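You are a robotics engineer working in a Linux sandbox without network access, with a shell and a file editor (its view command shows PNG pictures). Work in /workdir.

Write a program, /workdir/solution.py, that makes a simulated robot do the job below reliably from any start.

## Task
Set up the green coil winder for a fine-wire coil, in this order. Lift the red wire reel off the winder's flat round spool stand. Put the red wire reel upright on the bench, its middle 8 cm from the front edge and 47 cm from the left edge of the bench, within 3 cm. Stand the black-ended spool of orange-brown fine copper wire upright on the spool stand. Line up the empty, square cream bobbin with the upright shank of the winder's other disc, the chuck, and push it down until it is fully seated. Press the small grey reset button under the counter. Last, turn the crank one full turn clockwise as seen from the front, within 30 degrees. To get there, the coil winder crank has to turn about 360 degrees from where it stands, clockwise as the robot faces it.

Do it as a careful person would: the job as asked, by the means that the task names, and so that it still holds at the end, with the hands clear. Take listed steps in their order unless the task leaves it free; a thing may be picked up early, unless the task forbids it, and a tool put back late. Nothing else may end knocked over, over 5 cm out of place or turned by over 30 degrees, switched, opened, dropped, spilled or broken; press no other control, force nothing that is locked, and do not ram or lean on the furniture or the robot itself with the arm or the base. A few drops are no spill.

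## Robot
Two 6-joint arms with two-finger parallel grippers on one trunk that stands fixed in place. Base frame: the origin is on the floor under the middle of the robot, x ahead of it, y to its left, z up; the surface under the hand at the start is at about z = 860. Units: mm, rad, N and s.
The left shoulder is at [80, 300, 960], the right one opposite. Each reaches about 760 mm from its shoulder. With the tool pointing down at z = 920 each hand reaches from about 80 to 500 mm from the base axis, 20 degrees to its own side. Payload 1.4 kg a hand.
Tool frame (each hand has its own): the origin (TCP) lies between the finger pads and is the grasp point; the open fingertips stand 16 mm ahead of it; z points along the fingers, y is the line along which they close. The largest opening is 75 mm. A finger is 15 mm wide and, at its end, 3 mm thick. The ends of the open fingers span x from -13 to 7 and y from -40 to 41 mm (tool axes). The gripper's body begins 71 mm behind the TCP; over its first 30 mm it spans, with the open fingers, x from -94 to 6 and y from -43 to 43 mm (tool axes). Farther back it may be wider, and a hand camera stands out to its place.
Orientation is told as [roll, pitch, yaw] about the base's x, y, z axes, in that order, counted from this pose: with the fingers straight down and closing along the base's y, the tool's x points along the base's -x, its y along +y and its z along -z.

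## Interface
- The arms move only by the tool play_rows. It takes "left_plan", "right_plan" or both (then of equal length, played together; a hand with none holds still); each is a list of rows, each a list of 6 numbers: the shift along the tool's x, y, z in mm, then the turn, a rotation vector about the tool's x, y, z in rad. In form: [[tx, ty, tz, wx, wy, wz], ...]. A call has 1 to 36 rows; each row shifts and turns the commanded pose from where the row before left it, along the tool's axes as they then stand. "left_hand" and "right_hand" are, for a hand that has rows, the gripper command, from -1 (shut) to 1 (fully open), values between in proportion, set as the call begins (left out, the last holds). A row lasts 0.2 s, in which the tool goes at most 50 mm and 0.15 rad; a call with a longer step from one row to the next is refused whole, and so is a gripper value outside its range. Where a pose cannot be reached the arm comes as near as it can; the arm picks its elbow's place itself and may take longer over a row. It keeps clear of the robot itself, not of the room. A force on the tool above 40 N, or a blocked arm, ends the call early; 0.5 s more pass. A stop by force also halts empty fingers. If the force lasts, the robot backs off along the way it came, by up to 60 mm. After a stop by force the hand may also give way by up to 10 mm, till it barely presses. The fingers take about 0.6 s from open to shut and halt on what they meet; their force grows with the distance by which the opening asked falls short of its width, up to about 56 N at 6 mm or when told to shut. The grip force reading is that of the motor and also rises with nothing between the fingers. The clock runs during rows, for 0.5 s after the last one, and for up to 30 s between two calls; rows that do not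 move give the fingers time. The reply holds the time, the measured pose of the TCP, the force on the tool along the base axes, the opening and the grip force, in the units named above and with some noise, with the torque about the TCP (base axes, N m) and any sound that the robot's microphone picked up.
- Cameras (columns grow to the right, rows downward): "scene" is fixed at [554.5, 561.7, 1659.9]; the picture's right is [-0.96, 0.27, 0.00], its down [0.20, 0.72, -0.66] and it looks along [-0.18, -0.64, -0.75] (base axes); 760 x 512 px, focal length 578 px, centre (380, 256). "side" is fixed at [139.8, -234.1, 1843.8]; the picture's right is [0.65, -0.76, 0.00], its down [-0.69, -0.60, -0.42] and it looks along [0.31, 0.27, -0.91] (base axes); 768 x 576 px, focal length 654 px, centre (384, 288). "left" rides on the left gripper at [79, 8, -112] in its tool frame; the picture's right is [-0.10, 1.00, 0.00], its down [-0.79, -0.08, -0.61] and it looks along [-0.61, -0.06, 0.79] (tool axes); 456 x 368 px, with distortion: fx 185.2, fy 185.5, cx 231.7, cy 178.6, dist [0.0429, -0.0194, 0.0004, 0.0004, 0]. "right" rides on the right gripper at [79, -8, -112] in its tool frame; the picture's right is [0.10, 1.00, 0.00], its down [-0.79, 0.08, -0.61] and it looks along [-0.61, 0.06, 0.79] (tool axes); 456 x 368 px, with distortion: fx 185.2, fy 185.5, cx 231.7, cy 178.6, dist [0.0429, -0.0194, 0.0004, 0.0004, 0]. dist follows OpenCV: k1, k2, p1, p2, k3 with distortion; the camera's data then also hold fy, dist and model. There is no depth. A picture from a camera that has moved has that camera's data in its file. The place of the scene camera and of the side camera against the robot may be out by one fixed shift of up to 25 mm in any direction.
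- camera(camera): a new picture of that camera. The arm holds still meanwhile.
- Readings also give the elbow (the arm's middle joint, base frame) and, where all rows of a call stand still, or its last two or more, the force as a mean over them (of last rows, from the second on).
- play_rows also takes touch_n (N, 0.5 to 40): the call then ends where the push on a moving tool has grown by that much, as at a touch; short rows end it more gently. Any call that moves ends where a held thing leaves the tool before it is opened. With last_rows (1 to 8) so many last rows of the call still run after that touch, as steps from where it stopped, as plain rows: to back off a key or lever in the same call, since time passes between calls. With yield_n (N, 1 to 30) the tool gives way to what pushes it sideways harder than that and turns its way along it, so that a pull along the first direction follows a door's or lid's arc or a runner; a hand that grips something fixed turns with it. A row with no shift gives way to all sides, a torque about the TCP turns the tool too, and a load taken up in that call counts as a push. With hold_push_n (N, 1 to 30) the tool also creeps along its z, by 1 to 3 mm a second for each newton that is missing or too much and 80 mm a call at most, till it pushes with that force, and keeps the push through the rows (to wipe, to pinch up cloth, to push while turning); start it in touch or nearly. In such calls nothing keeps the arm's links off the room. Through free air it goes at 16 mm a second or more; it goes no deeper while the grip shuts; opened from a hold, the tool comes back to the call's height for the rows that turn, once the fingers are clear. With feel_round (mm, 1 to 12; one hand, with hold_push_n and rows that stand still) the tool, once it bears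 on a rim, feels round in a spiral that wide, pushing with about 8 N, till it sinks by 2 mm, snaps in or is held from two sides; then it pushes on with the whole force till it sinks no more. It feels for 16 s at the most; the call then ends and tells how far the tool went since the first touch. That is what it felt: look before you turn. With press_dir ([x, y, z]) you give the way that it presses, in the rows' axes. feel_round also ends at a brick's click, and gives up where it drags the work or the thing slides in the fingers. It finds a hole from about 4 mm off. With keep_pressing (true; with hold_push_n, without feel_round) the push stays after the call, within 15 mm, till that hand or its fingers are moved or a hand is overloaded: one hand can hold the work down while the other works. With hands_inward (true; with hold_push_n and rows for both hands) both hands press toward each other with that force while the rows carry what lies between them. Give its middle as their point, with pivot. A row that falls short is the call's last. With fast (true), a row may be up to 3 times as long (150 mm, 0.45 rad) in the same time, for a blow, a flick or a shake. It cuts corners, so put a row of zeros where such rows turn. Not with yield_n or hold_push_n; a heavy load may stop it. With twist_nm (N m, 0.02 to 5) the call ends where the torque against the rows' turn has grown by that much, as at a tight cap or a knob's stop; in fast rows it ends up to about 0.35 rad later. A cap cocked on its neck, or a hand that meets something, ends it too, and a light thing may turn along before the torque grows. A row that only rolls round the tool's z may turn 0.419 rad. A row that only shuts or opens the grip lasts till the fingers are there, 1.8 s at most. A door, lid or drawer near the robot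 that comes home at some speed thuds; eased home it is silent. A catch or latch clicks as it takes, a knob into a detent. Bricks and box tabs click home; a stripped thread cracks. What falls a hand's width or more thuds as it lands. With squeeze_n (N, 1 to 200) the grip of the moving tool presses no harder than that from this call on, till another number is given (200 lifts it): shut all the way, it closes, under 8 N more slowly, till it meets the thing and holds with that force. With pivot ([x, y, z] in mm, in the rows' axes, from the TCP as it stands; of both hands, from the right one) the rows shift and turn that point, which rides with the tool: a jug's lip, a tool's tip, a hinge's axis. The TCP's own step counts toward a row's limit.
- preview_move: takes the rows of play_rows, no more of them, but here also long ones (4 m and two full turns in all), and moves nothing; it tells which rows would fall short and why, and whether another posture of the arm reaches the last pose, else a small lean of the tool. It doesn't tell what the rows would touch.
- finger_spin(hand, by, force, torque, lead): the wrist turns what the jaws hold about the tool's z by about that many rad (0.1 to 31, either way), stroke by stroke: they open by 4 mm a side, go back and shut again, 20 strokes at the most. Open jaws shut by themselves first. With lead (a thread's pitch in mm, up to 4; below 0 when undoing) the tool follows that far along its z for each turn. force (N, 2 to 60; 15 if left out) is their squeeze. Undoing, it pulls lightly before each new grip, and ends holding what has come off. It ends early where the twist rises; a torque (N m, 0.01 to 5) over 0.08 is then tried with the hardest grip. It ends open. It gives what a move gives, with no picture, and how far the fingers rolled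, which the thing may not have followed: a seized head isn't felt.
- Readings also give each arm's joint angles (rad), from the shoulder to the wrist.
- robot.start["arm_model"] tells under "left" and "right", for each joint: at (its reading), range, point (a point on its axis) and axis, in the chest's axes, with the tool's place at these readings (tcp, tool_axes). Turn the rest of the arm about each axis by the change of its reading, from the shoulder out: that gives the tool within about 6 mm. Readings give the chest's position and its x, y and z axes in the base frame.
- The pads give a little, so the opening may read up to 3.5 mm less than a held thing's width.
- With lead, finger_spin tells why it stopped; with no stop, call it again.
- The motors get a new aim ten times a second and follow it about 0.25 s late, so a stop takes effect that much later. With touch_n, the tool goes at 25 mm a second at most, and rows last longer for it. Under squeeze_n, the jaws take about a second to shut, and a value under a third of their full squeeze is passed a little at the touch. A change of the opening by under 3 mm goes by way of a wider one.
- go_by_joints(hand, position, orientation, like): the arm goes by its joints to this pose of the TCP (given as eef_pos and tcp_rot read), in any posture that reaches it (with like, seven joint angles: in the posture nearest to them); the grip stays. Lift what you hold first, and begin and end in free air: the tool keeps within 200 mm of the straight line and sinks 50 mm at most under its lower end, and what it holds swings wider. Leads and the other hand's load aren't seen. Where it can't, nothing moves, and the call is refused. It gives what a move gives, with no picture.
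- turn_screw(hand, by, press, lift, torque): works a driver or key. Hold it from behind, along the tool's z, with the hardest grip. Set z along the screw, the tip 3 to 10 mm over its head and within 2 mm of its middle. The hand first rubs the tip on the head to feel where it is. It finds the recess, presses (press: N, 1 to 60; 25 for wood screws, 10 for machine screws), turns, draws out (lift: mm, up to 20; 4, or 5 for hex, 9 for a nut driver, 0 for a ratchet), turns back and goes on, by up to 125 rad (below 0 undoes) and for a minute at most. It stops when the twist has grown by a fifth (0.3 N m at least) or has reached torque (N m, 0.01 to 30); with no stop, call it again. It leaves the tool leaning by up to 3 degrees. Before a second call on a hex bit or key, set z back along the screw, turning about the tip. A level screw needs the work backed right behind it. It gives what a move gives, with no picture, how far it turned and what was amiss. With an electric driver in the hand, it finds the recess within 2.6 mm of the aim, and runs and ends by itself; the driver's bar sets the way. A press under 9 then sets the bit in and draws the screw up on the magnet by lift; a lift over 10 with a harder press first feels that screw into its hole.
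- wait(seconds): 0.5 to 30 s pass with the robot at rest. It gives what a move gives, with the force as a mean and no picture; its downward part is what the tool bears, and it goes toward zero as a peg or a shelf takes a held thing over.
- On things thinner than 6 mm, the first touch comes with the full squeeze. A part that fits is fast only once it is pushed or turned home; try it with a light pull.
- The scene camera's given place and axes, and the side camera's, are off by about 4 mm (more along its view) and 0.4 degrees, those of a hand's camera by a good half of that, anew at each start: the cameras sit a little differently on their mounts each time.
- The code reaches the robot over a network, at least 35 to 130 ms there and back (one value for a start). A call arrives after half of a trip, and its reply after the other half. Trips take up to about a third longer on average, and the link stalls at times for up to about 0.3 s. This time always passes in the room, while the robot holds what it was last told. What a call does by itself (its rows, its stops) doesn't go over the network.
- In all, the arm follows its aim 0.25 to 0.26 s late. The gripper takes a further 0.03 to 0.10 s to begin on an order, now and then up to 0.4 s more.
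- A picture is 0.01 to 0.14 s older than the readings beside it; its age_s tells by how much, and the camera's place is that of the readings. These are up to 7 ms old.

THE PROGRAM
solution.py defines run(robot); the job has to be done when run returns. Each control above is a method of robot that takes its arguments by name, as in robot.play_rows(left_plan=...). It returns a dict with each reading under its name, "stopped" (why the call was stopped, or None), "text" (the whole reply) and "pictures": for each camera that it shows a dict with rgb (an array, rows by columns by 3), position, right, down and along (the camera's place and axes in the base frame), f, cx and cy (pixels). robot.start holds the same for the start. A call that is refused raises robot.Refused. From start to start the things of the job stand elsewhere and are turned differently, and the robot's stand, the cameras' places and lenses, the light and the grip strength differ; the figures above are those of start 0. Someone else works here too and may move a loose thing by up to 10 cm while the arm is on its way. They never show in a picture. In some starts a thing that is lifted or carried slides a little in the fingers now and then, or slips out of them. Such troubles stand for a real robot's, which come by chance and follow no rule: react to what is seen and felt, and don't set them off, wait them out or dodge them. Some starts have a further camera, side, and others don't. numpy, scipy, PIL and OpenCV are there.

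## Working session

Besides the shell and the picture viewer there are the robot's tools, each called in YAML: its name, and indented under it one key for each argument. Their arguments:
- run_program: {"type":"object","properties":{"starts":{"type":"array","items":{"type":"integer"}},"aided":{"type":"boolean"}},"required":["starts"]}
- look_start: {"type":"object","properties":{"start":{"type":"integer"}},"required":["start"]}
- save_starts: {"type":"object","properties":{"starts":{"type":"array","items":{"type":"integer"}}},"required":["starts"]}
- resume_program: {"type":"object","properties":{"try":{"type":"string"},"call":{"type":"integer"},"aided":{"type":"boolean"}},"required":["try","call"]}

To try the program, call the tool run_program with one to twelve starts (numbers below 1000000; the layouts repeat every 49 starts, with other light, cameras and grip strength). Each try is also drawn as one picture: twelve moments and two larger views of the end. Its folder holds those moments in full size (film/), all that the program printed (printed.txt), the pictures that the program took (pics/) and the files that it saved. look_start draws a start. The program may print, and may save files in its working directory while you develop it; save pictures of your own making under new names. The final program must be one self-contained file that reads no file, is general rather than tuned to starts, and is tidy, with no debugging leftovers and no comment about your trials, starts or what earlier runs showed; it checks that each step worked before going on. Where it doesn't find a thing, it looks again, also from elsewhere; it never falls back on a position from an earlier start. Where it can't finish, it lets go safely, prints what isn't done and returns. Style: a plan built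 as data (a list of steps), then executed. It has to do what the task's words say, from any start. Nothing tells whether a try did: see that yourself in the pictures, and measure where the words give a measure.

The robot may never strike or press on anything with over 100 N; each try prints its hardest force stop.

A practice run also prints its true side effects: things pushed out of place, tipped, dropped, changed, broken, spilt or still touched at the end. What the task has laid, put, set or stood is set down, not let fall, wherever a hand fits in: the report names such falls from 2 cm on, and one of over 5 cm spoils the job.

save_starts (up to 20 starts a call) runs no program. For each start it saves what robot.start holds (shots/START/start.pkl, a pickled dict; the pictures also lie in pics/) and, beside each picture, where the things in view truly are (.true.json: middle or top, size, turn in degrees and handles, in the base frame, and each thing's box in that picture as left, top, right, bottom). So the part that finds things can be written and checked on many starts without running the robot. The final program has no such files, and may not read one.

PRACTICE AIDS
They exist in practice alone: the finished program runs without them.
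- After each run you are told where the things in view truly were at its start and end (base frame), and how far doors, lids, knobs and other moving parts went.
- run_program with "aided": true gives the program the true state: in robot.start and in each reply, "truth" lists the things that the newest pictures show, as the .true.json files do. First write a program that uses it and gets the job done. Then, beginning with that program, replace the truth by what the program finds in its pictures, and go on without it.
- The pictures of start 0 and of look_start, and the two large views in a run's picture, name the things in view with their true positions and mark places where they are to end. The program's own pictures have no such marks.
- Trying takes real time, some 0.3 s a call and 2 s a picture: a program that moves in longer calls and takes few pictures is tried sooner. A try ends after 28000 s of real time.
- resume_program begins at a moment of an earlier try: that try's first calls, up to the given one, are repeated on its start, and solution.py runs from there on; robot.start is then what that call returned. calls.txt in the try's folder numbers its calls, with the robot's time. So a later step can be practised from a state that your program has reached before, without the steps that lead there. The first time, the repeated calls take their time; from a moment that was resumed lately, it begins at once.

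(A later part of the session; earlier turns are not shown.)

```bash
cd /workdir && cat src/a_geom.py src/b_shapes.py src/e_linkage.py
```

```text
import contextlib
import functools
import itertools
from dataclasses import dataclass, field
from typing import Callable

import cv2
import numpy as np
from scipy.spatial.transform import Rotation

UP = np.array([0.0, 0.0, 1.0])
DOWN = np.diag([-1.0, 1.0, -1.0])


class Trouble(Exception):
    """Something did not go as it should."""


# ---------------------------------------------------------------- geometry

def unit(v):
    v = np.asarray(v, float)
    return v / np.maximum(np.linalg.norm(v, axis=-1, keepdims=True), 1e-9)


def dot(a, b):
    return (a * b).sum(-1)


def apart(a, b):
    return np.linalg.norm(a.p - b.p)


def wrapped(angle, period):
    return (angle + period / 2) % period - period / 2


def times(matrix, vector):
    return (matrix @ np.asarray(vector, float)[..., None])[..., 0]


def turn(vector):
    return Rotation.from_rotvec(np.reshape(vector, (-1, 3))).as_matrix().reshape(np.shape(vector) + (3,))


def turn_of(matrix):
    return Rotation.from_matrix(matrix.reshape(-1, 3, 3)).as_rotvec().reshape(matrix.shape[:-1])


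def nearest_rotation(matrix):
    u, _, v = np.linalg.svd(matrix)
    return u @ v


class Pose:
    """A place and a turn, or an array of them; poses chain with @ and carry points when called."""

    def __init__(self, p=(0, 0, 0), R=np.eye(3)):
        shape = np.broadcast_shapes(np.shape(p), np.shape(R)[:-1])
        self.p, self.R = np.broadcast_to(np.asarray(p, float), shape), np.broadcast_to(R, shape + (3,))

    def __matmul__(self, other):
        return Pose(self.p + times(self.R, other.p), self.R @ other.R)

    def __call__(self, points):
        origin = self.p if self.p.ndim == 1 else self.p[..., None, :]
        return np.asarray(points, float) @ self.R.swapaxes(-1, -2) + origin

    def __getitem__(self, index):
        return Pose(self.p[index], self.R[index])

    @property
    def inv(self):
        back = self.R.swapaxes(-1, -2)
        return Pose(-times(back, self.p), back)

    def moved(self, shift, spin=(0, 0, 0)):
        """Shifted, and turned about its own origin, along the outer axes."""
        return Pose(self.p + shift, turn(spin) @ self.R)

    def nudged(self, move):
        return self.moved(move[..., :3], move[..., 3:])

    def gap(self, other):
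        """The shift and turn that lead from this pose to the other."""
        return np.concatenate([other.p - self.p, turn_of(other.R @ self.R.swapaxes(-1, -2))], -1)

    @property
    def yaw(self):
        return np.degrees(np.arctan2(self.R[1, 0] - self.R[0, 1], self.R[0, 0] + self.R[1, 1]))


def standing(p, yaw=0.0):
    return Pose(p, turn(np.multiply.outer(np.radians(yaw), UP)))


def aimed(p, heading, tilt, bank=0.0):
    """Tool poses: the fingers tilted forward from straight down, toward a heading (degrees)."""
    values = np.stack(np.broadcast_arrays(*np.moveaxis(p, -1, 0), heading, bank, -np.asarray(tilt)), -1)
    R = Rotation.from_euler("ZXY", values[..., 3:].reshape(-1, 3), degrees=True).as_matrix() @ DOWN
    return Pose(values[..., :3], R.reshape(values.shape[:-1] + (3, 3)))


class Block:
    """A box between two corners. Its paint names the colour that it shows."""

    def __init__(self, low, high, paint=None):
        self.mid, self.half = np.add(low, high) / 2, np.abs(np.subtract(high, low)) / 2
        self.paint = paint

    def distance(self, points):
        d = np.abs(points - self.mid) - self.half
        return np.linalg.norm(np.maximum(d, 0), axis=-1) + np.minimum(d.max(-1), 0)

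    def hit(self, eye, rays):
        rays = np.where(np.abs(rays) < 1e-9, 1e-9, rays)
        a, b = (self.mid - self.half - eye) / rays, (self.mid + self.half - eye) / rays
        enter, leave = np.minimum(a, b).max(-1), np.maximum(a, b).min(-1)
        return np.where((enter < leave) & (enter > 0), enter, np.inf)

    def edges(self, eye, step):
        axes = np.eye(3)
        for k in range(3):
            i, j = (k + 1) % 3, (k + 2) % 3
            along = spaced(self.half[k], step)[:, None] * axes[k]
            for a, b in itertools.product((-1, 1), repeat=2):
                at = self.mid + a * self.half[i] * axes[i] + b * self.half[j] * axes[j]
                if a * (eye - at)[i] > 0 or b * (eye - at)[j] > 0:
                    yield at + along, np.tile(axes[k], (len(along), 1))


class Drum:
    """A cylinder from its foot along one of the axes."""

    def __init__(self, foot, radius, length, paint=None, axis=2):
        self.axis = np.eye(3)[axis]
        self.across = np.delete(np.eye(3), axis, 0)
        self.mid = np.add(foot, self.axis * length / 2)
        self.radius, self.half, self.paint = radius, abs(length) / 2, paint

    def distance(self, points):
        q = points - self.mid
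        a = np.linalg.norm(q @ self.across.T, axis=-1) - self.radius
        b = np.abs(q @ self.axis) - self.half
        return np.hypot(np.maximum(a, 0), np.maximum(b, 0)) + np.minimum(np.maximum(a, b), 0)

    def hit(self, eye, rays):
        o, d = self.across @ (eye - self.mid), rays @ self.across.T
        a, b = np.maximum((d * d).sum(-1), 1e-12), d @ o
        root = np.sqrt(np.maximum(b * b - a * (o @ o - self.radius ** 2), 0))
        rise, level = rays @ self.axis, (eye - self.mid) @ self.axis
        rise = np.where(np.abs(rise) < 1e-9, 1e-9, rise)
        low, high = (-self.half - level) / rise, (self.half - level) / rise
        enter = np.maximum((-b - root) / a, np.minimum(low, high))
        leave = np.minimum((-b + root) / a, np.maximum(low, high))
        return np.where((enter < leave) & (enter > 0), enter, np.inf)

    def edges(self, eye, step):
        angle = spaced(np.pi, step / self.radius)
        out = np.c_[np.cos(angle), np.sin(angle)] @ self.across
        for end in (-1, 1):
            rim = self.mid + end * self.half * self.axis + self.radius * out
            seen = (((eye - rim) * out).sum(-1) > 0) | (end * (eye - rim) @ self.axis > 0)
            yield rim[seen], np.cross(self.axis, out)[seen]
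        o = self.across @ (eye - self.mid)
        if np.linalg.norm(o) > self.radius:
            along = spaced(self.half, step)[:, None] * self.axis
            for side in (-1, 1):
                a = np.arctan2(o[1], o[0]) + side * np.arccos(self.radius / np.linalg.norm(o))
                at = self.mid + self.radius * np.array([np.cos(a), np.sin(a)]) @ self.across
                yield at + along, np.tile(self.axis, (len(along), 1))


def spaced(half, step):
    count = int(2 * half / step)
    return (np.arange(count) + 0.5 - count / 2) * 2 * half / max(count, 1)


class Shape:
    """A thing made of blocks and drums, in its own frame."""

    def __init__(self, *parts):
        self.parts = parts
        self.hues = np.array([HUES.get(part.paint, 0) for part in parts] + [0])

    def distance(self, points):
        return np.min([part.distance(points) for part in self.parts], axis=0)

    def hit(self, eye, rays):
        """How far each ray goes, and the part that it meets (-1 for none)."""
        far = np.array([part.hit(eye, rays) for part in self.parts])
        return far.min(0), np.where(np.isfinite(far.min(0)), far.argmin(0), -1)

    def outline(self, eye, pixel):
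        """Visible edge points, their tangents, and the step in hue across each."""
        step = max(3 * pixel * np.linalg.norm(eye - self.parts[0].mid), 1.5)
        found = [edge for part in self.parts for edge in part.edges(eye, step)]
        points, tangents = (np.concatenate(x) for x in zip(*found))
        rays = unit(points - eye)
        across = 0.3 * pixel * unit(np.cross(rays, tangents))
        depth = np.linalg.norm(points - eye, axis=1)
        apart = np.diff(np.floor(np.cumsum(np.linalg.norm(np.cross(rays, tangents), axis=1))), prepend=0) > 0
        seen = apart & (self.hit(eye, rays)[0] > depth - 0.3)
        (_, before), (_, after) = self.hit(eye, rays - across), self.hit(eye, rays + across)
        hue = np.sign(self.hues[after] - self.hues[before])
        return points[seen], tangents[seen], hue[seen]


# ---------------------------------------------------------------- the things
# The winder's frame has its origin on the bench under the chuck, x away from
# the robot and z up. A loose thing's origin is its middle, and its z its axis.

HUES = {"green": 1, "red": -1, "orange": -1}
CHUCK = np.array([0.0, 0.0, 127.0])
STAND = np.array([20.0, -135.0, 124.0])
BUTTON = np.array([-86.0, 5.0, 38.0])
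CRANK_AXLE = np.array([-130.0, -120.0, 75.0])
CRANK_HANDLE = np.array([0.0, 0.0, -50.0])

CRANK = Shape(Drum((31, 0, -50), 9.8, -52.5, axis=0), Drum((33.5, 0, -8), 3.9, -38))
CHUCK_BARS = Shape(*[Block((s * 28, -15.3, 127), (s * 30.6, 15.3, 134)) for s in (-1, 1)],
                   *[Block((-15.3, s * 28, 127), (15.3, s * 30.6, 134)) for s in (-1, 1)])
FITTINGS = (Drum((20, -135, 121), 47.4, 3), Drum((71, -70, 120), 2.8, 30), Drum((-80, -120, 75), 8.6, -22.6, axis=0),
            *[Drum((20 + a * 33.3, -135 + b * 33.3, 124), 2.1, 16) for a in (-1, 1) for b in (-1, 1)])
WINDER = Shape(
    Block((-79, -189.5, 6.5), (80.3, 69.3, 119.5), "green"),
    Block((-80.2, -189.8, 6.2), (-79.8, 70, 120.3)),
    Block((-80.3, -185.9, 8), (-80.2, 66.3, 116.3), "green"),
    Block((-80.8, -27.3, 60.3), (-80, 38, 91.4)),
    Block((-86, -3, 33), (-80, 13, 43)),
    Drum((0, 0, 121.2), 42, 5.8),
    Drum((0, 0, 127), 7.3, 15),
    *FITTINGS,
)
HOUSING = Shape(Block((-81, -190, 0), (81, 70, 121)), Block((-55, -215, 0), (55, 95, 12)),
                Drum((0, 0, 120), 42, 14), Drum((0, 0, 127), 8, 30), *FITTINGS)


def crank_at(angle):
    """The crank's pose, so many degrees clockwise from hanging down."""
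    return Pose(CRANK_AXLE, turn(np.multiply.outer(np.radians(angle), [1, 0, 0])))


@dataclass(eq=False)
class Thing:
    """A loose thing: two flanges with a core between them, gripped at some depth under its top."""

    name: str
    shape: Shape
    paint: str
    width: float
    height: float
    depth: float
    weight: float
    square: bool = False

    def on(self, point, yaw=0.0, lying=False):
        """Its pose as it stands on a point, or lies there on its side."""
        rest = Pose(UP * self.width / 2, turn([0, np.pi / 2, 0])) if lying else Pose(UP * self.height / 2)
        return standing(point, yaw) @ rest

    def askew(self, a, b):
        """By how many degrees it looks turned from one pose to the other."""
        cosines = np.abs(a.R.T @ b.R)
        return np.degrees(np.arccos(min(cosines[2, 2], cosines[0].max() if self.square else 1)))


def wound(name, paint, flange, wire, height, depth, weight):
    flanges = [Drum((0, 0, end * height / 2), flange, -end * 2.5) for end in (-1, 1)]
    shape = Shape(Drum((0, 0, 2.5 - height / 2), wire, height - 5, paint), *flanges)
    return Thing(name, shape, paint, 2 * flange, height, depth, weight)


REEL = wound("red wire reel", "red", 29.7, 25, 35, 12, 2.0)
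SPOOL = wound("fine wire spool", "orange", 31.8, 26.8, 50, 15, 4.0)
BOBBIN = Thing("bobbin", Shape(Block((-13, -13, -19.7), (13, 13, 19.7), "cream"),
                               *[Block((-25, -25, end * 19.7), (25, 25, end * 22.5), "cream") for end in (-1, 1)],
                               Block((-9, -9, -22.55), (9, 9, 22.55))), "cream", 50, 45, 12, 0.2, square=True)
THINGS = (REEL, SPOOL, BOBBIN)


def finger(width, side):
    """The corners of one finger in the tool's frame."""
    corners = np.array([(7, 0, 16), (-9, 0, 15), (7, 3, 15), (-14, 0, 0), (7, 8, -10),
                        (-42, 0, -36), (7, 22, -55), (7, 24, -70), (7, 0, -70), (-42, 0, -70)], float)
    return (corners + [0, width / 2, 0]) * [1, side, 1]


class Wire:
    """An outline given as chains of corners, for what is always seen from one place."""

    hues = np.zeros(1)

    def __init__(self, *chains):
        pieces = [(np.array(a), np.subtract(b, a)) for chain in chains for a, b in zip(chain, chain[1:])]
        runs = [(a + d / 2 + spaced(np.linalg.norm(d) / 2, 1.5)[:, None] * unit(d), unit(d)) for a, d in pieces]
        self.points = np.concatenate([points for points, _ in runs])
        self.tangents = np.concatenate([np.tile(d, (len(points), 1)) for points, d in runs])

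    def outline(self, eye, pixel):
        return self.points, self.tangents, np.zeros(len(self.points))


FINGER_EDGE = [(6.5, 22.9, -50), (6.5, 16.9, -35), (6.5, 10.3, -20), (6.5, 6.3, -8), (6.5, 1.9, 15.5),
               (-2.3, 0, 15), (-19, 0, 0), (-26.5, 0, -14), (-35.5, 0, -26)]
OPEN_FINGERS = Wire(*[[(x, side * (37.5 + y), z) for x, y, z in FINGER_EDGE] for side in (-1, 1)])


# ---------------------------------------------------------------- the arms

class Linkage:
    """One arm's geometry: a turn about the vertical, three parallel hinges, a swivel and a roll."""

    def __init__(self, start, hand):
        model, used = start["arm_model"][hand], [0, 1, 3, 4, 5, 6]
        chest = Pose(start["chest position"], np.transpose(start["chest axes"]))
        tool = chest @ Pose(model["tcp"], nearest_rotation(np.transpose(model["tool_axes"])))
        points, axes = chest(model["point"])[used], (np.array(model["axis"]) @ chest.R.T)[used]
        wrist = points[5] + axes[5] * dot(points[4] - points[5], axes[5])
        self.wrist = tool.inv(wrist)
        self.foot = np.r_[points[0, :2], points[1, 2]]
        self.lengths = np.linalg.norm(np.diff([self.foot, *points[1:4], wrist], axis=0), axis=1)
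        angles, _, own_axes, _ = self.posture(tool)
        ends = (np.array(model["range"])[used].T - np.array(model["at"])[used]) * np.sign(dot(axes, own_axes))
        self.low, self.high = angles + ends.min(0), angles + ends.max(0)

    def posture(self, tool):
        """Joint angles, points on the axes, the axes, and the reach to spare, for any number of tool poses."""
        offset, upper, fore, link = self.lengths
        wrist, fingers = tool.p + tool.R @ self.wrist, tool.R[..., 2]
        out = unit((wrist - self.foot) * [1, 1, 0])
        side = np.cross(UP, out)
        swivel = unit(np.cross(fingers, side))
        last = np.cross(side, swivel)
        shoulder, hinge = self.foot + offset * out, wrist - link * last
        span = np.linalg.norm(hinge - shoulder, axis=-1)
        rise = np.arctan2((hinge - shoulder)[..., 2], dot(hinge - shoulder, out))
        first = rise + np.arccos(np.clip((span ** 2 + upper ** 2 - fore ** 2) / (2 * span * upper), -1, 1))
        second = rise - np.arccos(np.clip((span ** 2 + fore ** 2 - upper ** 2) / (2 * span * fore), -1, 1))
        elbow = shoulder + upper * (np.cos(first)[..., None] * out + np.sin(first)[..., None] * UP)
        angles = np.stack([np.arctan2(out[..., 1], out[..., 0]), -first, first - second,
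                           second - np.arctan2(last[..., 2], dot(last, out)),
                           np.arcsin(np.clip(dot(fingers, side), -1, 1)),
                           np.arctan2(dot(swivel, tool.R[..., 1]), -dot(swivel, tool.R[..., 0]))], -1)
        points = np.stack([self.foot + 0 * out, shoulder, elbow, hinge, wrist, wrist], -2)
        axes = np.stack([UP + 0 * out, side, side, side, swivel, fingers], -2)
        return angles, points, axes, upper + fore - span

    def room(self, tool):
        """How far the poses are from the arm's limits, in mm of reach or half degrees of a joint."""
        angles, _, _, spare = self.posture(tool)
        return np.minimum(spare, 2 * np.degrees(np.minimum(angles - self.low, self.high - angles).min(-1)))

    def state(self, tool):
        """The joint angles, the Jacobian and the torques of the arm's own weight (N m)."""
        angles, points, axes, _ = self.posture(tool)
        middles = (points[..., 1:, :] + np.concatenate([points[..., 2:, :], tool.p[..., None, :]], -2)) / 2
        weights = np.triu(np.tile([13, 10, 4, 3.5, 6.5], (6, 1)), -1) / 1000
        torques = dot(np.cross(UP, weights @ middles - weights.sum(1)[:, None] * points), axes)
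        jacobian = np.concatenate([np.cross(axes, tool.p[..., None, :] - points), axes], -1).swapaxes(-1, -2)
        return angles, jacobian, torques


class Calibration:
    """A Kalman filter for the gap between the pose that an arm reads and the one that it has.

    Its state holds joint offsets, sag under weight, a shift of the base, a shift and turn of the
    tool, and a local rest that fades as the joints move on.
    """

    SIZES = np.r_[np.radians([1.5, 2.5, 3, 3, 2.5, 3.5]), np.radians([0.01, 0.1, 0.3, 0.4, 1.0, 0.1]),
                  [12] * 3, [3] * 3, np.radians([0.4] * 3), [1.3] * 3, np.radians([0.3] * 3)]
    LOCAL = np.arange(len(SIZES)) >= 21

    def __init__(self, link, reading):
        self.link, self.angles = link, link.state(reading)[0]
        self.mean, self.covariance = np.zeros(len(self.SIZES)), np.eye(len(self.SIZES))
        self.learn(reading, np.linalg.inv(spread(14, 4)), np.zeros(6))

    def terms(self, reading):
        """How each part of the state moves the tool, and how much of each is left at this reading."""
        angles, jacobian, torques = self.link.state(reading)
        outer = np.broadcast_to(np.eye(6), jacobian.shape)
        own = np.zeros(jacobian.shape)
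        own[..., :3, :3] = own[..., 3:, 3:] = reading.R
        effect = np.concatenate([jacobian, jacobian * torques[..., None, :], outer[..., :3], own, outer], -1)
        left = np.exp(-np.linalg.norm(angles - self.angles, axis=-1) / 1.2 - 0.03)
        return effect * self.SIZES, np.where(self.LOCAL, left[..., None], 1.0)

    def gap(self, reading):
        effect, left = self.terms(reading)
        return times(effect, left * self.mean)

    def doubt(self, reading):
        """The covariance of that gap."""
        effect, left = self.terms(reading)
        return effect @ (self.covariance * np.outer(left, left) + np.diag(1 - left ** 2)) @ effect.T

    def learn(self, reading, information, pull):
        """Take in a measurement of the gap's error, in information form."""
        effect, left = self.terms(reading)
        prior = self.covariance * np.outer(left, left) + np.diag(1 - left ** 2)
        self.covariance = np.linalg.inv(np.linalg.inv(prior) + effect.T @ information @ effect)
        self.mean = left * self.mean + self.covariance @ effect.T @ pull
        self.angles = self.link.state(reading)[0]
```

```bash
cd /workdir && cat src/c_vision.py src/d_finding.py
```

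```text
# ---------------------------------------------------------------- pictures

class View:
    """A picture with its camera's pose, and the images that edges are sought in."""

    def __init__(self, picture):
        self.rgb = np.asarray(picture["rgb"], np.float32)
        axes = np.array([picture["right"], picture["down"], picture["along"]], float).T
        self.pose = Pose(picture["position"], nearest_rotation(axes))
        self.focal = np.array([picture["f"], picture.get("fy", picture["f"])])
        self.centre = np.array([picture["cx"], picture["cy"]]) - 0.5
        self.lens = np.array(picture.get("dist", np.zeros(5)), float)
        self.free = np.ones(self.rgb.shape[:2], np.float32)
        soft = cv2.GaussianBlur(self.rgb, (0, 0), 0.7)
        light = cv2.GaussianBlur(self.rgb.mean(2), (0, 0), 3.0) + 15
        hue = soft @ np.array([-0.62, 1.0, -0.38], np.float32)
        self.soft, self.hue = soft, hue / (soft.mean(2) + 15)
        self.hue_slope = np.dstack(slopes(cv2.GaussianBlur(hue, (0, 0), 0.8))) / light[..., None]
        yellow = cv2.GaussianBlur(soft @ np.array([0.5, 0.5, -1.0], np.float32), (0, 0), 0.7)
        gx, gy = slopes(np.dstack([soft / 3 ** 0.5, 2 * yellow]).astype(np.float32))
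        self.tensor = np.dstack([(gx * gx - gy * gy).sum(2), 2 * (gx * gy).sum(2)]) / light[..., None] ** 2

    def project(self, points):
        """Pixels of points in space; those out of the lens's field land far outside."""
        c = self.pose.inv(points)
        xy = c[..., :2] / np.maximum(c[..., 2:], 1e-3)
        x, y = xy[..., 0], xy[..., 1]
        r2 = np.minimum(x * x + y * y, 3.0)
        k1, k2, p1, p2 = self.lens[:4]
        skew = np.stack([2 * p1 * x * y + p2 * (r2 + 2 * x * x), p1 * (r2 + 2 * y * y) + 2 * p2 * x * y], -1)
        return np.clip((xy * (1 + k1 * r2 + k2 * r2 * r2)[..., None] + skew) * self.focal + self.centre, -9e3, 9e3)

    def rays(self, pixels):
        xy = (np.asarray(pixels, float).reshape(-1, 1, 2) - self.centre) / self.focal
        xy = cv2.undistortPoints(xy, np.eye(3), self.lens).reshape(-1, 2)
        return unit(np.c_[xy, np.ones(len(xy))]) @ self.pose.R.T

    def on_level(self, pixels, level):
        rays = self.rays(pixels)
        return self.pose.p + rays * ((level - self.pose.p[2]) / rays[:, 2:])

    def hide_gripper(self, tool, width):
        """Mark the pixels that the camera's own gripper covers."""
        body = [(x, y, z) for x in (7, -94) for y in (-64, 64) for z in (-66, -118)]
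        for corners in (finger(width, -1), finger(width, 1), body):
            pixels = self.project(tool(corners))
            if corners is body:
                pixels = np.r_[pixels, pixels + [0, 400]]
            cv2.fillConvexPoly(self.free, cv2.convexHull(np.round(pixels).astype(np.int32)), 0)
        self.free = cv2.erode(self.free, np.ones((7, 7)))

    def shows(self, paint):
        """How surely each pixel has this paint, from 0 to 1."""
        red, green, blue = np.log(self.soft + 4).transpose(2, 0, 1)
        warm, yellow = red - green, green - blue
        bright = green - np.median(green[self.free > 0])
        margins = {"green": [(-0.1 - warm) / 0.08, (yellow + 0.1) / 0.1, (0.35 - yellow) / 0.1],
                   "red": [(warm - 0.35) / 0.25, (0.4 - yellow) / 0.15],
                   "orange": [(warm - 0.3) / 0.15, (yellow - 0.4) / 0.25, (yellow - warm + 0.1) / 0.25],
                   "cream": [(0.15 - np.abs(warm)) / 0.05, yellow / 0.05, (0.35 - yellow) / 0.1, bright / 0.5]}
        return np.clip(np.min(margins[paint], axis=0), 0, 1) * self.free

    def edge_strength(self, pixels, normals, hue, vivid):
        """How clear the expected edge is at each pixel; about 1 for a good one. A vivid paint must show its whole step."""
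        nx, ny = normals[..., 0], normals[..., 1]
        tensor, slope = sample(self.tensor, pixels), sample(self.hue_slope, pixels)
        plain = np.sqrt(np.maximum(tensor[..., 0] * (nx * nx - ny * ny) + tensor[..., 1] * 2 * nx * ny, 0)) / 0.08
        across, along = slope[..., 0] * nx + slope[..., 1] * ny, slope[..., 0] * ny - slope[..., 1] * nx
        step = np.maximum(hue * across - 0.7 * np.abs(along), 0)
        return np.where(hue == 0, plain, np.minimum(plain, step / 0.07) if vivid else plain * np.minimum(step / 0.015, 1))


def slopes(image):
    return cv2.Scharr(image, -1, 1, 0) / 32, cv2.Scharr(image, -1, 0, 1) / 32


def sample(image, pixels):
    """The image at these pixels, interpolated; zero outside."""
    flat = np.asarray(pixels, np.float32).reshape(-1, 2)
    padded = np.resize(flat, (len(flat) // 1024 + 1, 1024, 2))
    values = cv2.remap(image, padded, None, cv2.INTER_LINEAR).reshape((-1,) + image.shape[2:])
    return values[:len(flat)].reshape(np.shape(pixels)[:-1] + image.shape[2:])


def in_sight(view, points, others):
    """Which of the points are in the picture, and hidden neither by the gripper nor by the other shapes."""
    seen, sight = sample(view.free, view.project(points)) > 0.99, points - view.pose.p
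    for other, place in others:
        seen &= other.hit(place.inv(view.pose.p), unit(sight) @ place.R)[0] > np.linalg.norm(sight, axis=1) - 1
    return seen


def visible_edges(view, shape, pose, others=()):
    """Edge points of a shape that the view should show: points, tangents, hue steps."""
    points, tangents, hue = shape.outline(pose.inv(view.pose.p), 1 / view.focal[0])
    seen = in_sight(view, pose(points), others)
    return pose(points[seen]), tangents[seen] @ pose.R.T, hue[seen]


def pixels_and_normals(view, points, tangents):
    pixels = view.project(points)
    along = unit(view.project(points + 0.5 * tangents) - pixels)
    return pixels, np.stack([-along[..., 1], along[..., 0]], -1)


@dataclass
class Fit:
    pose: Pose
    support: float = 0.0
    count: int = 0
    information: np.ndarray = field(default_factory=lambda: np.zeros((6, 6)))

    @property
    def merit(self):
        return self.support * np.sqrt(self.count)


def fit(views, shape, pose, slack, reaches, pivot=None, others=(), start=None):
    """Move a shape till its edges lie on those in the views.

    slack is the covariance of the shift (mm) and turn (rad, about the pivot) that is to be
    expected; reaches are the search ranges in pixels, from coarse to fine.
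    """
    pivot = pose.p if pivot is None else pivot
    stiffness, result = np.linalg.inv(slack), Fit(pose)
    move = Pose(pivot).gap((start or pose) @ pose.inv @ Pose(pivot))

    def placed():
        return Pose(pivot).moved(move[:3], move[3:]) @ Pose(-pivot) @ pose

    for reach in reaches:
        now, rows, gaps, weights = placed(), [], [], []
        offsets = np.arange(-reach - 0.5, reach + 0.6, 0.5)
        for view in views:
            points, tangents, hue = visible_edges(view, shape, now, others)
            if reach > 3:
                keep = (hue != 0) | (not shape.hues.any())
                points, tangents, hue = points[keep], tangents[keep], hue[keep]
            pixels, normals = pixels_and_normals(view, points, tangents)
            line = pixels[:, None] + offsets[:, None] * normals[:, None]
            strength = view.edge_strength(line, normals[:, None], hue[:, None], shape.hues.sum() < 0) * (sample(view.free, line) > 0.99)
            low, mid, high = strength[:, :-2], strength[:, 1:-1], strength[:, 2:]
            clear = np.tanh(mid) * ((mid >= low) & (mid > high) & (mid > 0.3))
            best = np.argmax(clear * np.exp(-(offsets[1:-1] / reach) ** 2), axis=1)
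            low, mid, high, clear = (x[np.arange(len(best)), best] for x in (low, mid, high, clear))
            gaps.append(offsets[best + 1] + 0.25 * np.clip((high - low) / np.maximum(2 * mid - low - high, 1e-6), -1, 1))
            weights.append(clear)
            pull = np.stack([((view.project(points + d) - pixels) * normals).sum(1) for d in np.eye(3)], 1)
            rows.append(np.c_[pull, np.cross(points - pivot - move[:3], pull)])
        rows, gaps, weights = np.concatenate(rows), np.concatenate(gaps), np.concatenate(weights)
        if len(rows) < 8:
            return Fit(pose)
        step = np.zeros(6)
        for scale in np.geomspace(reach, max(reach / 4, 0.6), 5):
            weight = weights / (1 + ((gaps - rows @ step) / scale) ** 2) ** 2 / max(reach / 2, 1) ** 2
            information = (rows.T * weight) @ rows
            step = np.linalg.solve(information + stiffness, rows.T @ (weight * gaps) - stiffness @ move)
        move += step
        matched = weights * (np.abs(gaps - rows @ step) < 1.0)
        result = Fit(placed(), matched.mean(), int((matched > 0).sum()), information)
    return result


def guesses(view, shape, pose, slack, pivot=None, others=(), count=4):
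    """Poses within the slack at which the shape's outline roughly lies on edges."""
    pivot = pose.p if pivot is None else pivot
    points, tangents, hue = visible_edges(view, shape, pose, others)
    keep = np.flatnonzero((hue != 0) | (not shape.hues.any()))
    if len(keep) < 8:
        return [pose]
    keep = keep[::len(keep) // 150 + 1]
    points, hue, (_, normals) = points[keep], hue[keep], pixels_and_normals(view, points[keep], tangents[keep])
    if shape.hues.any():
        marked = np.clip(view.hue * np.sign(shape.hues.sum()) / 0.15, 0, 1)
        edges, wanted = np.dstack(slopes(marked)), normals * (hue * np.sign(shape.hues.sum()))[:, None]
    else:
        edges = view.tensor / (np.linalg.norm(view.tensor, axis=2, keepdims=True) + 0.004)
        wanted = np.c_[normals[:, 0] ** 2 - normals[:, 1] ** 2, 2 * normals[:, 0] * normals[:, 1]]
    edges = edges * view.free[..., None]
    dice, root = np.random.default_rng(0), np.linalg.cholesky(slack)
    draws = dice.normal(size=(1500, 6)) * 1.2
    for blur, jitter in ((6, 0.35), (4, 0.2), (2.5, 0.1), (1.5, 0.0)):
        moves = draws @ root.T
        moved = (points - pivot) @ Rotation.from_rotvec(moves[:, 3:]).as_matrix().transpose(0, 2, 1)
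        met = sample(cv2.GaussianBlur(edges, (0, 0), blur), view.project(moved + pivot + moves[:, None, :3]))
        score = (met * wanted).sum(2).mean(1)
        order = np.argsort(0.004 * score.max() * (draws ** 2).sum(1) - score)
        draws = (draws[order[:50]] + jitter * dice.normal(size=(20, 50, 6))).reshape(-1, 6)
    return [Pose(pivot).moved(m[:3], m[3:]) @ Pose(-pivot) @ pose for m in moves[order[:5 * count:5]]]


def locate(view, shape, pose, slack, pivot=None, others=()):
    """The best fit of a shape that may be far from where it is expected."""

    def best(starts, reaches):
        fits = [fit([view], shape, pose, slack, reaches, pivot, others, start) for start in starts]
        return max(fits, key=lambda f: f.merit)

    rough = best([pose] + guesses(view, shape, pose, slack, pivot, others), (5, 3, 2)).pose
    sight = 0.03 * (rough.p - view.pose.p)
    return best([rough.moved(shift) for shift in (0, sight, -sight, 2.5 * UP, -2.5 * UP)], (2, 1.5, 1.5))


def spread(shift, spin, axes=np.eye(3)):
    """A covariance from the expected shifts (mm) and turns (degrees) along each of three axes."""
    sizes = np.kron(np.eye(2), axes) * np.r_[np.broadcast_to(shift, 3), np.radians(np.broadcast_to(spin, 3))]
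    return sizes @ sizes.T


# ---------------------------------------------------------------- finding things

def level_grid(low, high, step, level):
    x, y = np.meshgrid(np.arange(low[0], high[0], step), np.arange(low[1], high[1], step), indexing="ij")
    return np.stack([x, y, np.full_like(x, level)], -1).astype(float)


def patches(view, paint, size, grid, count):
    """The points of a level grid at which the clearest patches of a paint and size are seen."""
    step = grid[1, 0, 0] - grid[0, 0, 0]
    marked = sample(view.shows(paint), view.project(grid))
    blob = cv2.GaussianBlur(marked, (0, 0), size / step / 4) - cv2.GaussianBlur(marked, (0, 0), size / step / 1.5)
    peaks = (blob > 0.03) & (blob == cv2.dilate(blob, np.ones((int(size / step / 2) | 1,) * 2)))
    return grid[peaks][np.argsort(-blob[peaks])[:count]]


def find_winder(view, level, lean):
    """The winder's pose as the view has it, tried on the largest green patches within reach; None if it does not show."""
    middle, fits = WINDER.parts[0].mid, [Fit(Pose())]
    mask = cv2.morphologyEx((view.shows("green") > 0.7).astype(np.uint8), cv2.MORPH_OPEN, np.ones((5, 5)))
    outlines = cv2.findContours(mask, cv2.RETR_EXTERNAL, cv2.CHAIN_APPROX_SIMPLE)[0]
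    for outline in sorted(outlines, key=cv2.contourArea, reverse=True)[:3]:
        m = cv2.moments(cv2.convexHull(outline))
        spot = view.on_level([m["m10"] / m["m00"], m["m01"] / m["m00"]], level + middle[2])[0]
        if np.linalg.norm(spot[:2]) < 1200:
            fits.append(locate(view, WINDER, Pose(spot - middle), spread((30, 30, 18), (lean, lean, 4)), spot))
    best = max(fits, key=lambda f: f.merit)
    return best.pose if best.support > 0.48 and best.count > 80 else None


def likeness(view, thing, found, others=()):
    """How well the picture shows the thing at a fitted pose, in outline and in paint; about 0.5 when clearly."""
    span = np.linspace(-0.8, 0.8, 36) * thing.width
    pixels = view.project(found.pose.p + (np.stack(np.meshgrid(span, span), -1).reshape(-1, 2) @ view.pose.R.T[:2]))
    pixels = pixels[sample(view.free, pixels) > 0.99]
    if len(pixels) < 200:
        return 0.0
    rays = view.rays(pixels)
    far, part = thing.shape.hit(found.pose.inv(view.pose.p), rays @ found.pose.R)
    painted = np.array([p.paint == thing.paint for p in thing.shape.parts] + [False])[part]
    for other, place in others:
        painted &= other.hit(place.inv(view.pose.p), rays @ place.R)[0] > far
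    if min(painted.sum(), (part < 0).sum(), (part > 0).sum()) < 30:
        return 0.0
    shown = sample(view.shows(thing.paint), pixels)
    contrast = max(shown[painted].mean() - shown[part < 0].mean(), 0)
    if thing.paint != "cream":
        contrast *= 1 - np.median(sample(view.shows("cream"), pixels[part > 0]))
    return found.support * np.sqrt(contrast)


def resemblance(view, thing, place, slack, others):
    """How much the view shows the thing near a pose, and its pose there."""
    found = locate(view, thing.shape, place, slack, others=others)
    return likeness(view, thing, found, others), found.pose


def recognise(view, thing, point, fallen, others):
    """How much the view shows the thing resting near a point, and its pose. One that has fallen may lean or lie."""
    yaws, spin = ((0, 45), 20) if thing.square else ((0,), 0.1)
    rests = [(1.0, thing.on(point, yaw), spread((14, 14, 2), (1.5, 1.5, spin))) for yaw in yaws]
    if fallen:
        rests += [(0.92, thing.on(point + 6 * UP, yaw), spread((14, 14, 5), (15, 15, spin))) for yaw in yaws]
        rests += [(0.92, thing.on(point, yaw, True), spread((14, 14, 3), (4, 4, 15))) for yaw in range(0, 180, 30)]
    found = [(odds, *resemblance(view, thing, place, slack, others)) for odds, place, slack in rests]
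    return max(found, key=lambda one: one[0] * one[1])[1:]


def search(view, thing, level, low, high, fallen, others):
    """The poses in which the thing seems to rest on a level."""
    rise = thing.height * (0.8 if thing.square else 0.3)
    points = patches(view, thing.paint, thing.width, level_grid(low, high, 4, level + rise), 3) - rise * UP
    return [place for score, place in (recognise(view, thing, point, fallen, others) for point in points) if score > 0.3]


def label_vote(view, thing, place, others):
    """1 if the view shows the label to be on the end that the pose has as its top, -1 if on the other, else 0."""
    facing = unit(view.pose.p - place.p) @ place.R[:, 2]
    ring = [(r * np.cos(a), r * np.sin(a), np.sign(facing) * thing.height / 2) for r in (13, 17, 21) for a in spaced(np.pi, 0.1)]
    if thing.square or abs(facing) < 0.35 or not in_sight(view, place(ring), others).all():
        return 0
    dark, bright = np.percentile(sample(view.soft, view.project(place(ring))).mean(1) + 20, [40, 92])
    return np.sign(facing) * (int(bright > 1.3 * dark) - int(bright < 1.15 * dark))


def colour_changes(view, axis, offsets, span):
    """How much the colour changes across lines on the bench's plane, piece by piece, and how well each piece shows."""
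    grid = np.zeros((len(offsets), len(span), 3))
    grid[..., axis], grid[..., 1 - axis] = offsets[:, None], span
    pixels = view.project(grid)
    seen = (sample(view.free, pixels) > 0.99) & (HOUSING.hit(view.pose.p, unit(grid - view.pose.p))[1] < 0)
    colour = np.log(sample(view.soft, pixels) + 10)
    colour += 2 * (colour - colour.mean(2, keepdims=True))
    change = np.linalg.norm(cv2.filter2D(colour, -1, np.sign(np.arange(-8.0, 9))[:, None] / 8), axis=2)
    area = np.abs(np.linalg.det(np.stack(np.gradient(pixels, axis=(0, 1)), -1)))
    return cv2.dilate(change, np.ones((5, 1))), cv2.erode(seen.astype(np.uint8), np.ones((17, 1))) * np.minimum(area, 6)


def bench_edge(views, axis, offsets, span):
    """The first line on the way out where the colour changes along most of its length; None if it shows too poorly."""
    change, weight = map(np.hstack, zip(*(colour_changes(view, axis, offsets, span) for view in views)))
    order = np.argsort(change, axis=1)
    change, weight = np.take_along_axis(change, order, 1), np.take_along_axis(weight, order, 1).cumsum(1)
    low = change[np.arange(len(change)), (weight >= weight[:, -1:] / 4).argmax(1)]
    first = np.argmax(low > 0.18)
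    if low[first] <= 0.18 or weight[first, -1] < 80:
        return None
    return np.average(offsets[first:first + 16], weights=low[first:first + 16] ** 4)


def turned_to(views, shape, placed, angles, period, others):
    """The angle, from these on, at which a part that turns fits clearly best; None if there is none."""
    axis = unit(placed(0).gap(placed(1))[3:])

    def fitted(angle, reaches):
        found = fit(views, shape, placed(angle), spread(1.0, 0.2 + 6 * np.abs(axis)), reaches, others=others)
        return angle + np.degrees(placed(angle).gap(found.pose)[3:] @ axis), found.merit

    ends, merits = np.transpose([fitted(angle, (5, 3, 2)) for angle in angles])
    best = ends[merits.argmax()]
    rival = merits[np.abs(wrapped(ends - best, period)) > 15].max(initial=0)
    return fitted(best, (2, 1.5, 1.5))[0] if merits.max() > max(3.1, 1.25 * rival) else None
```

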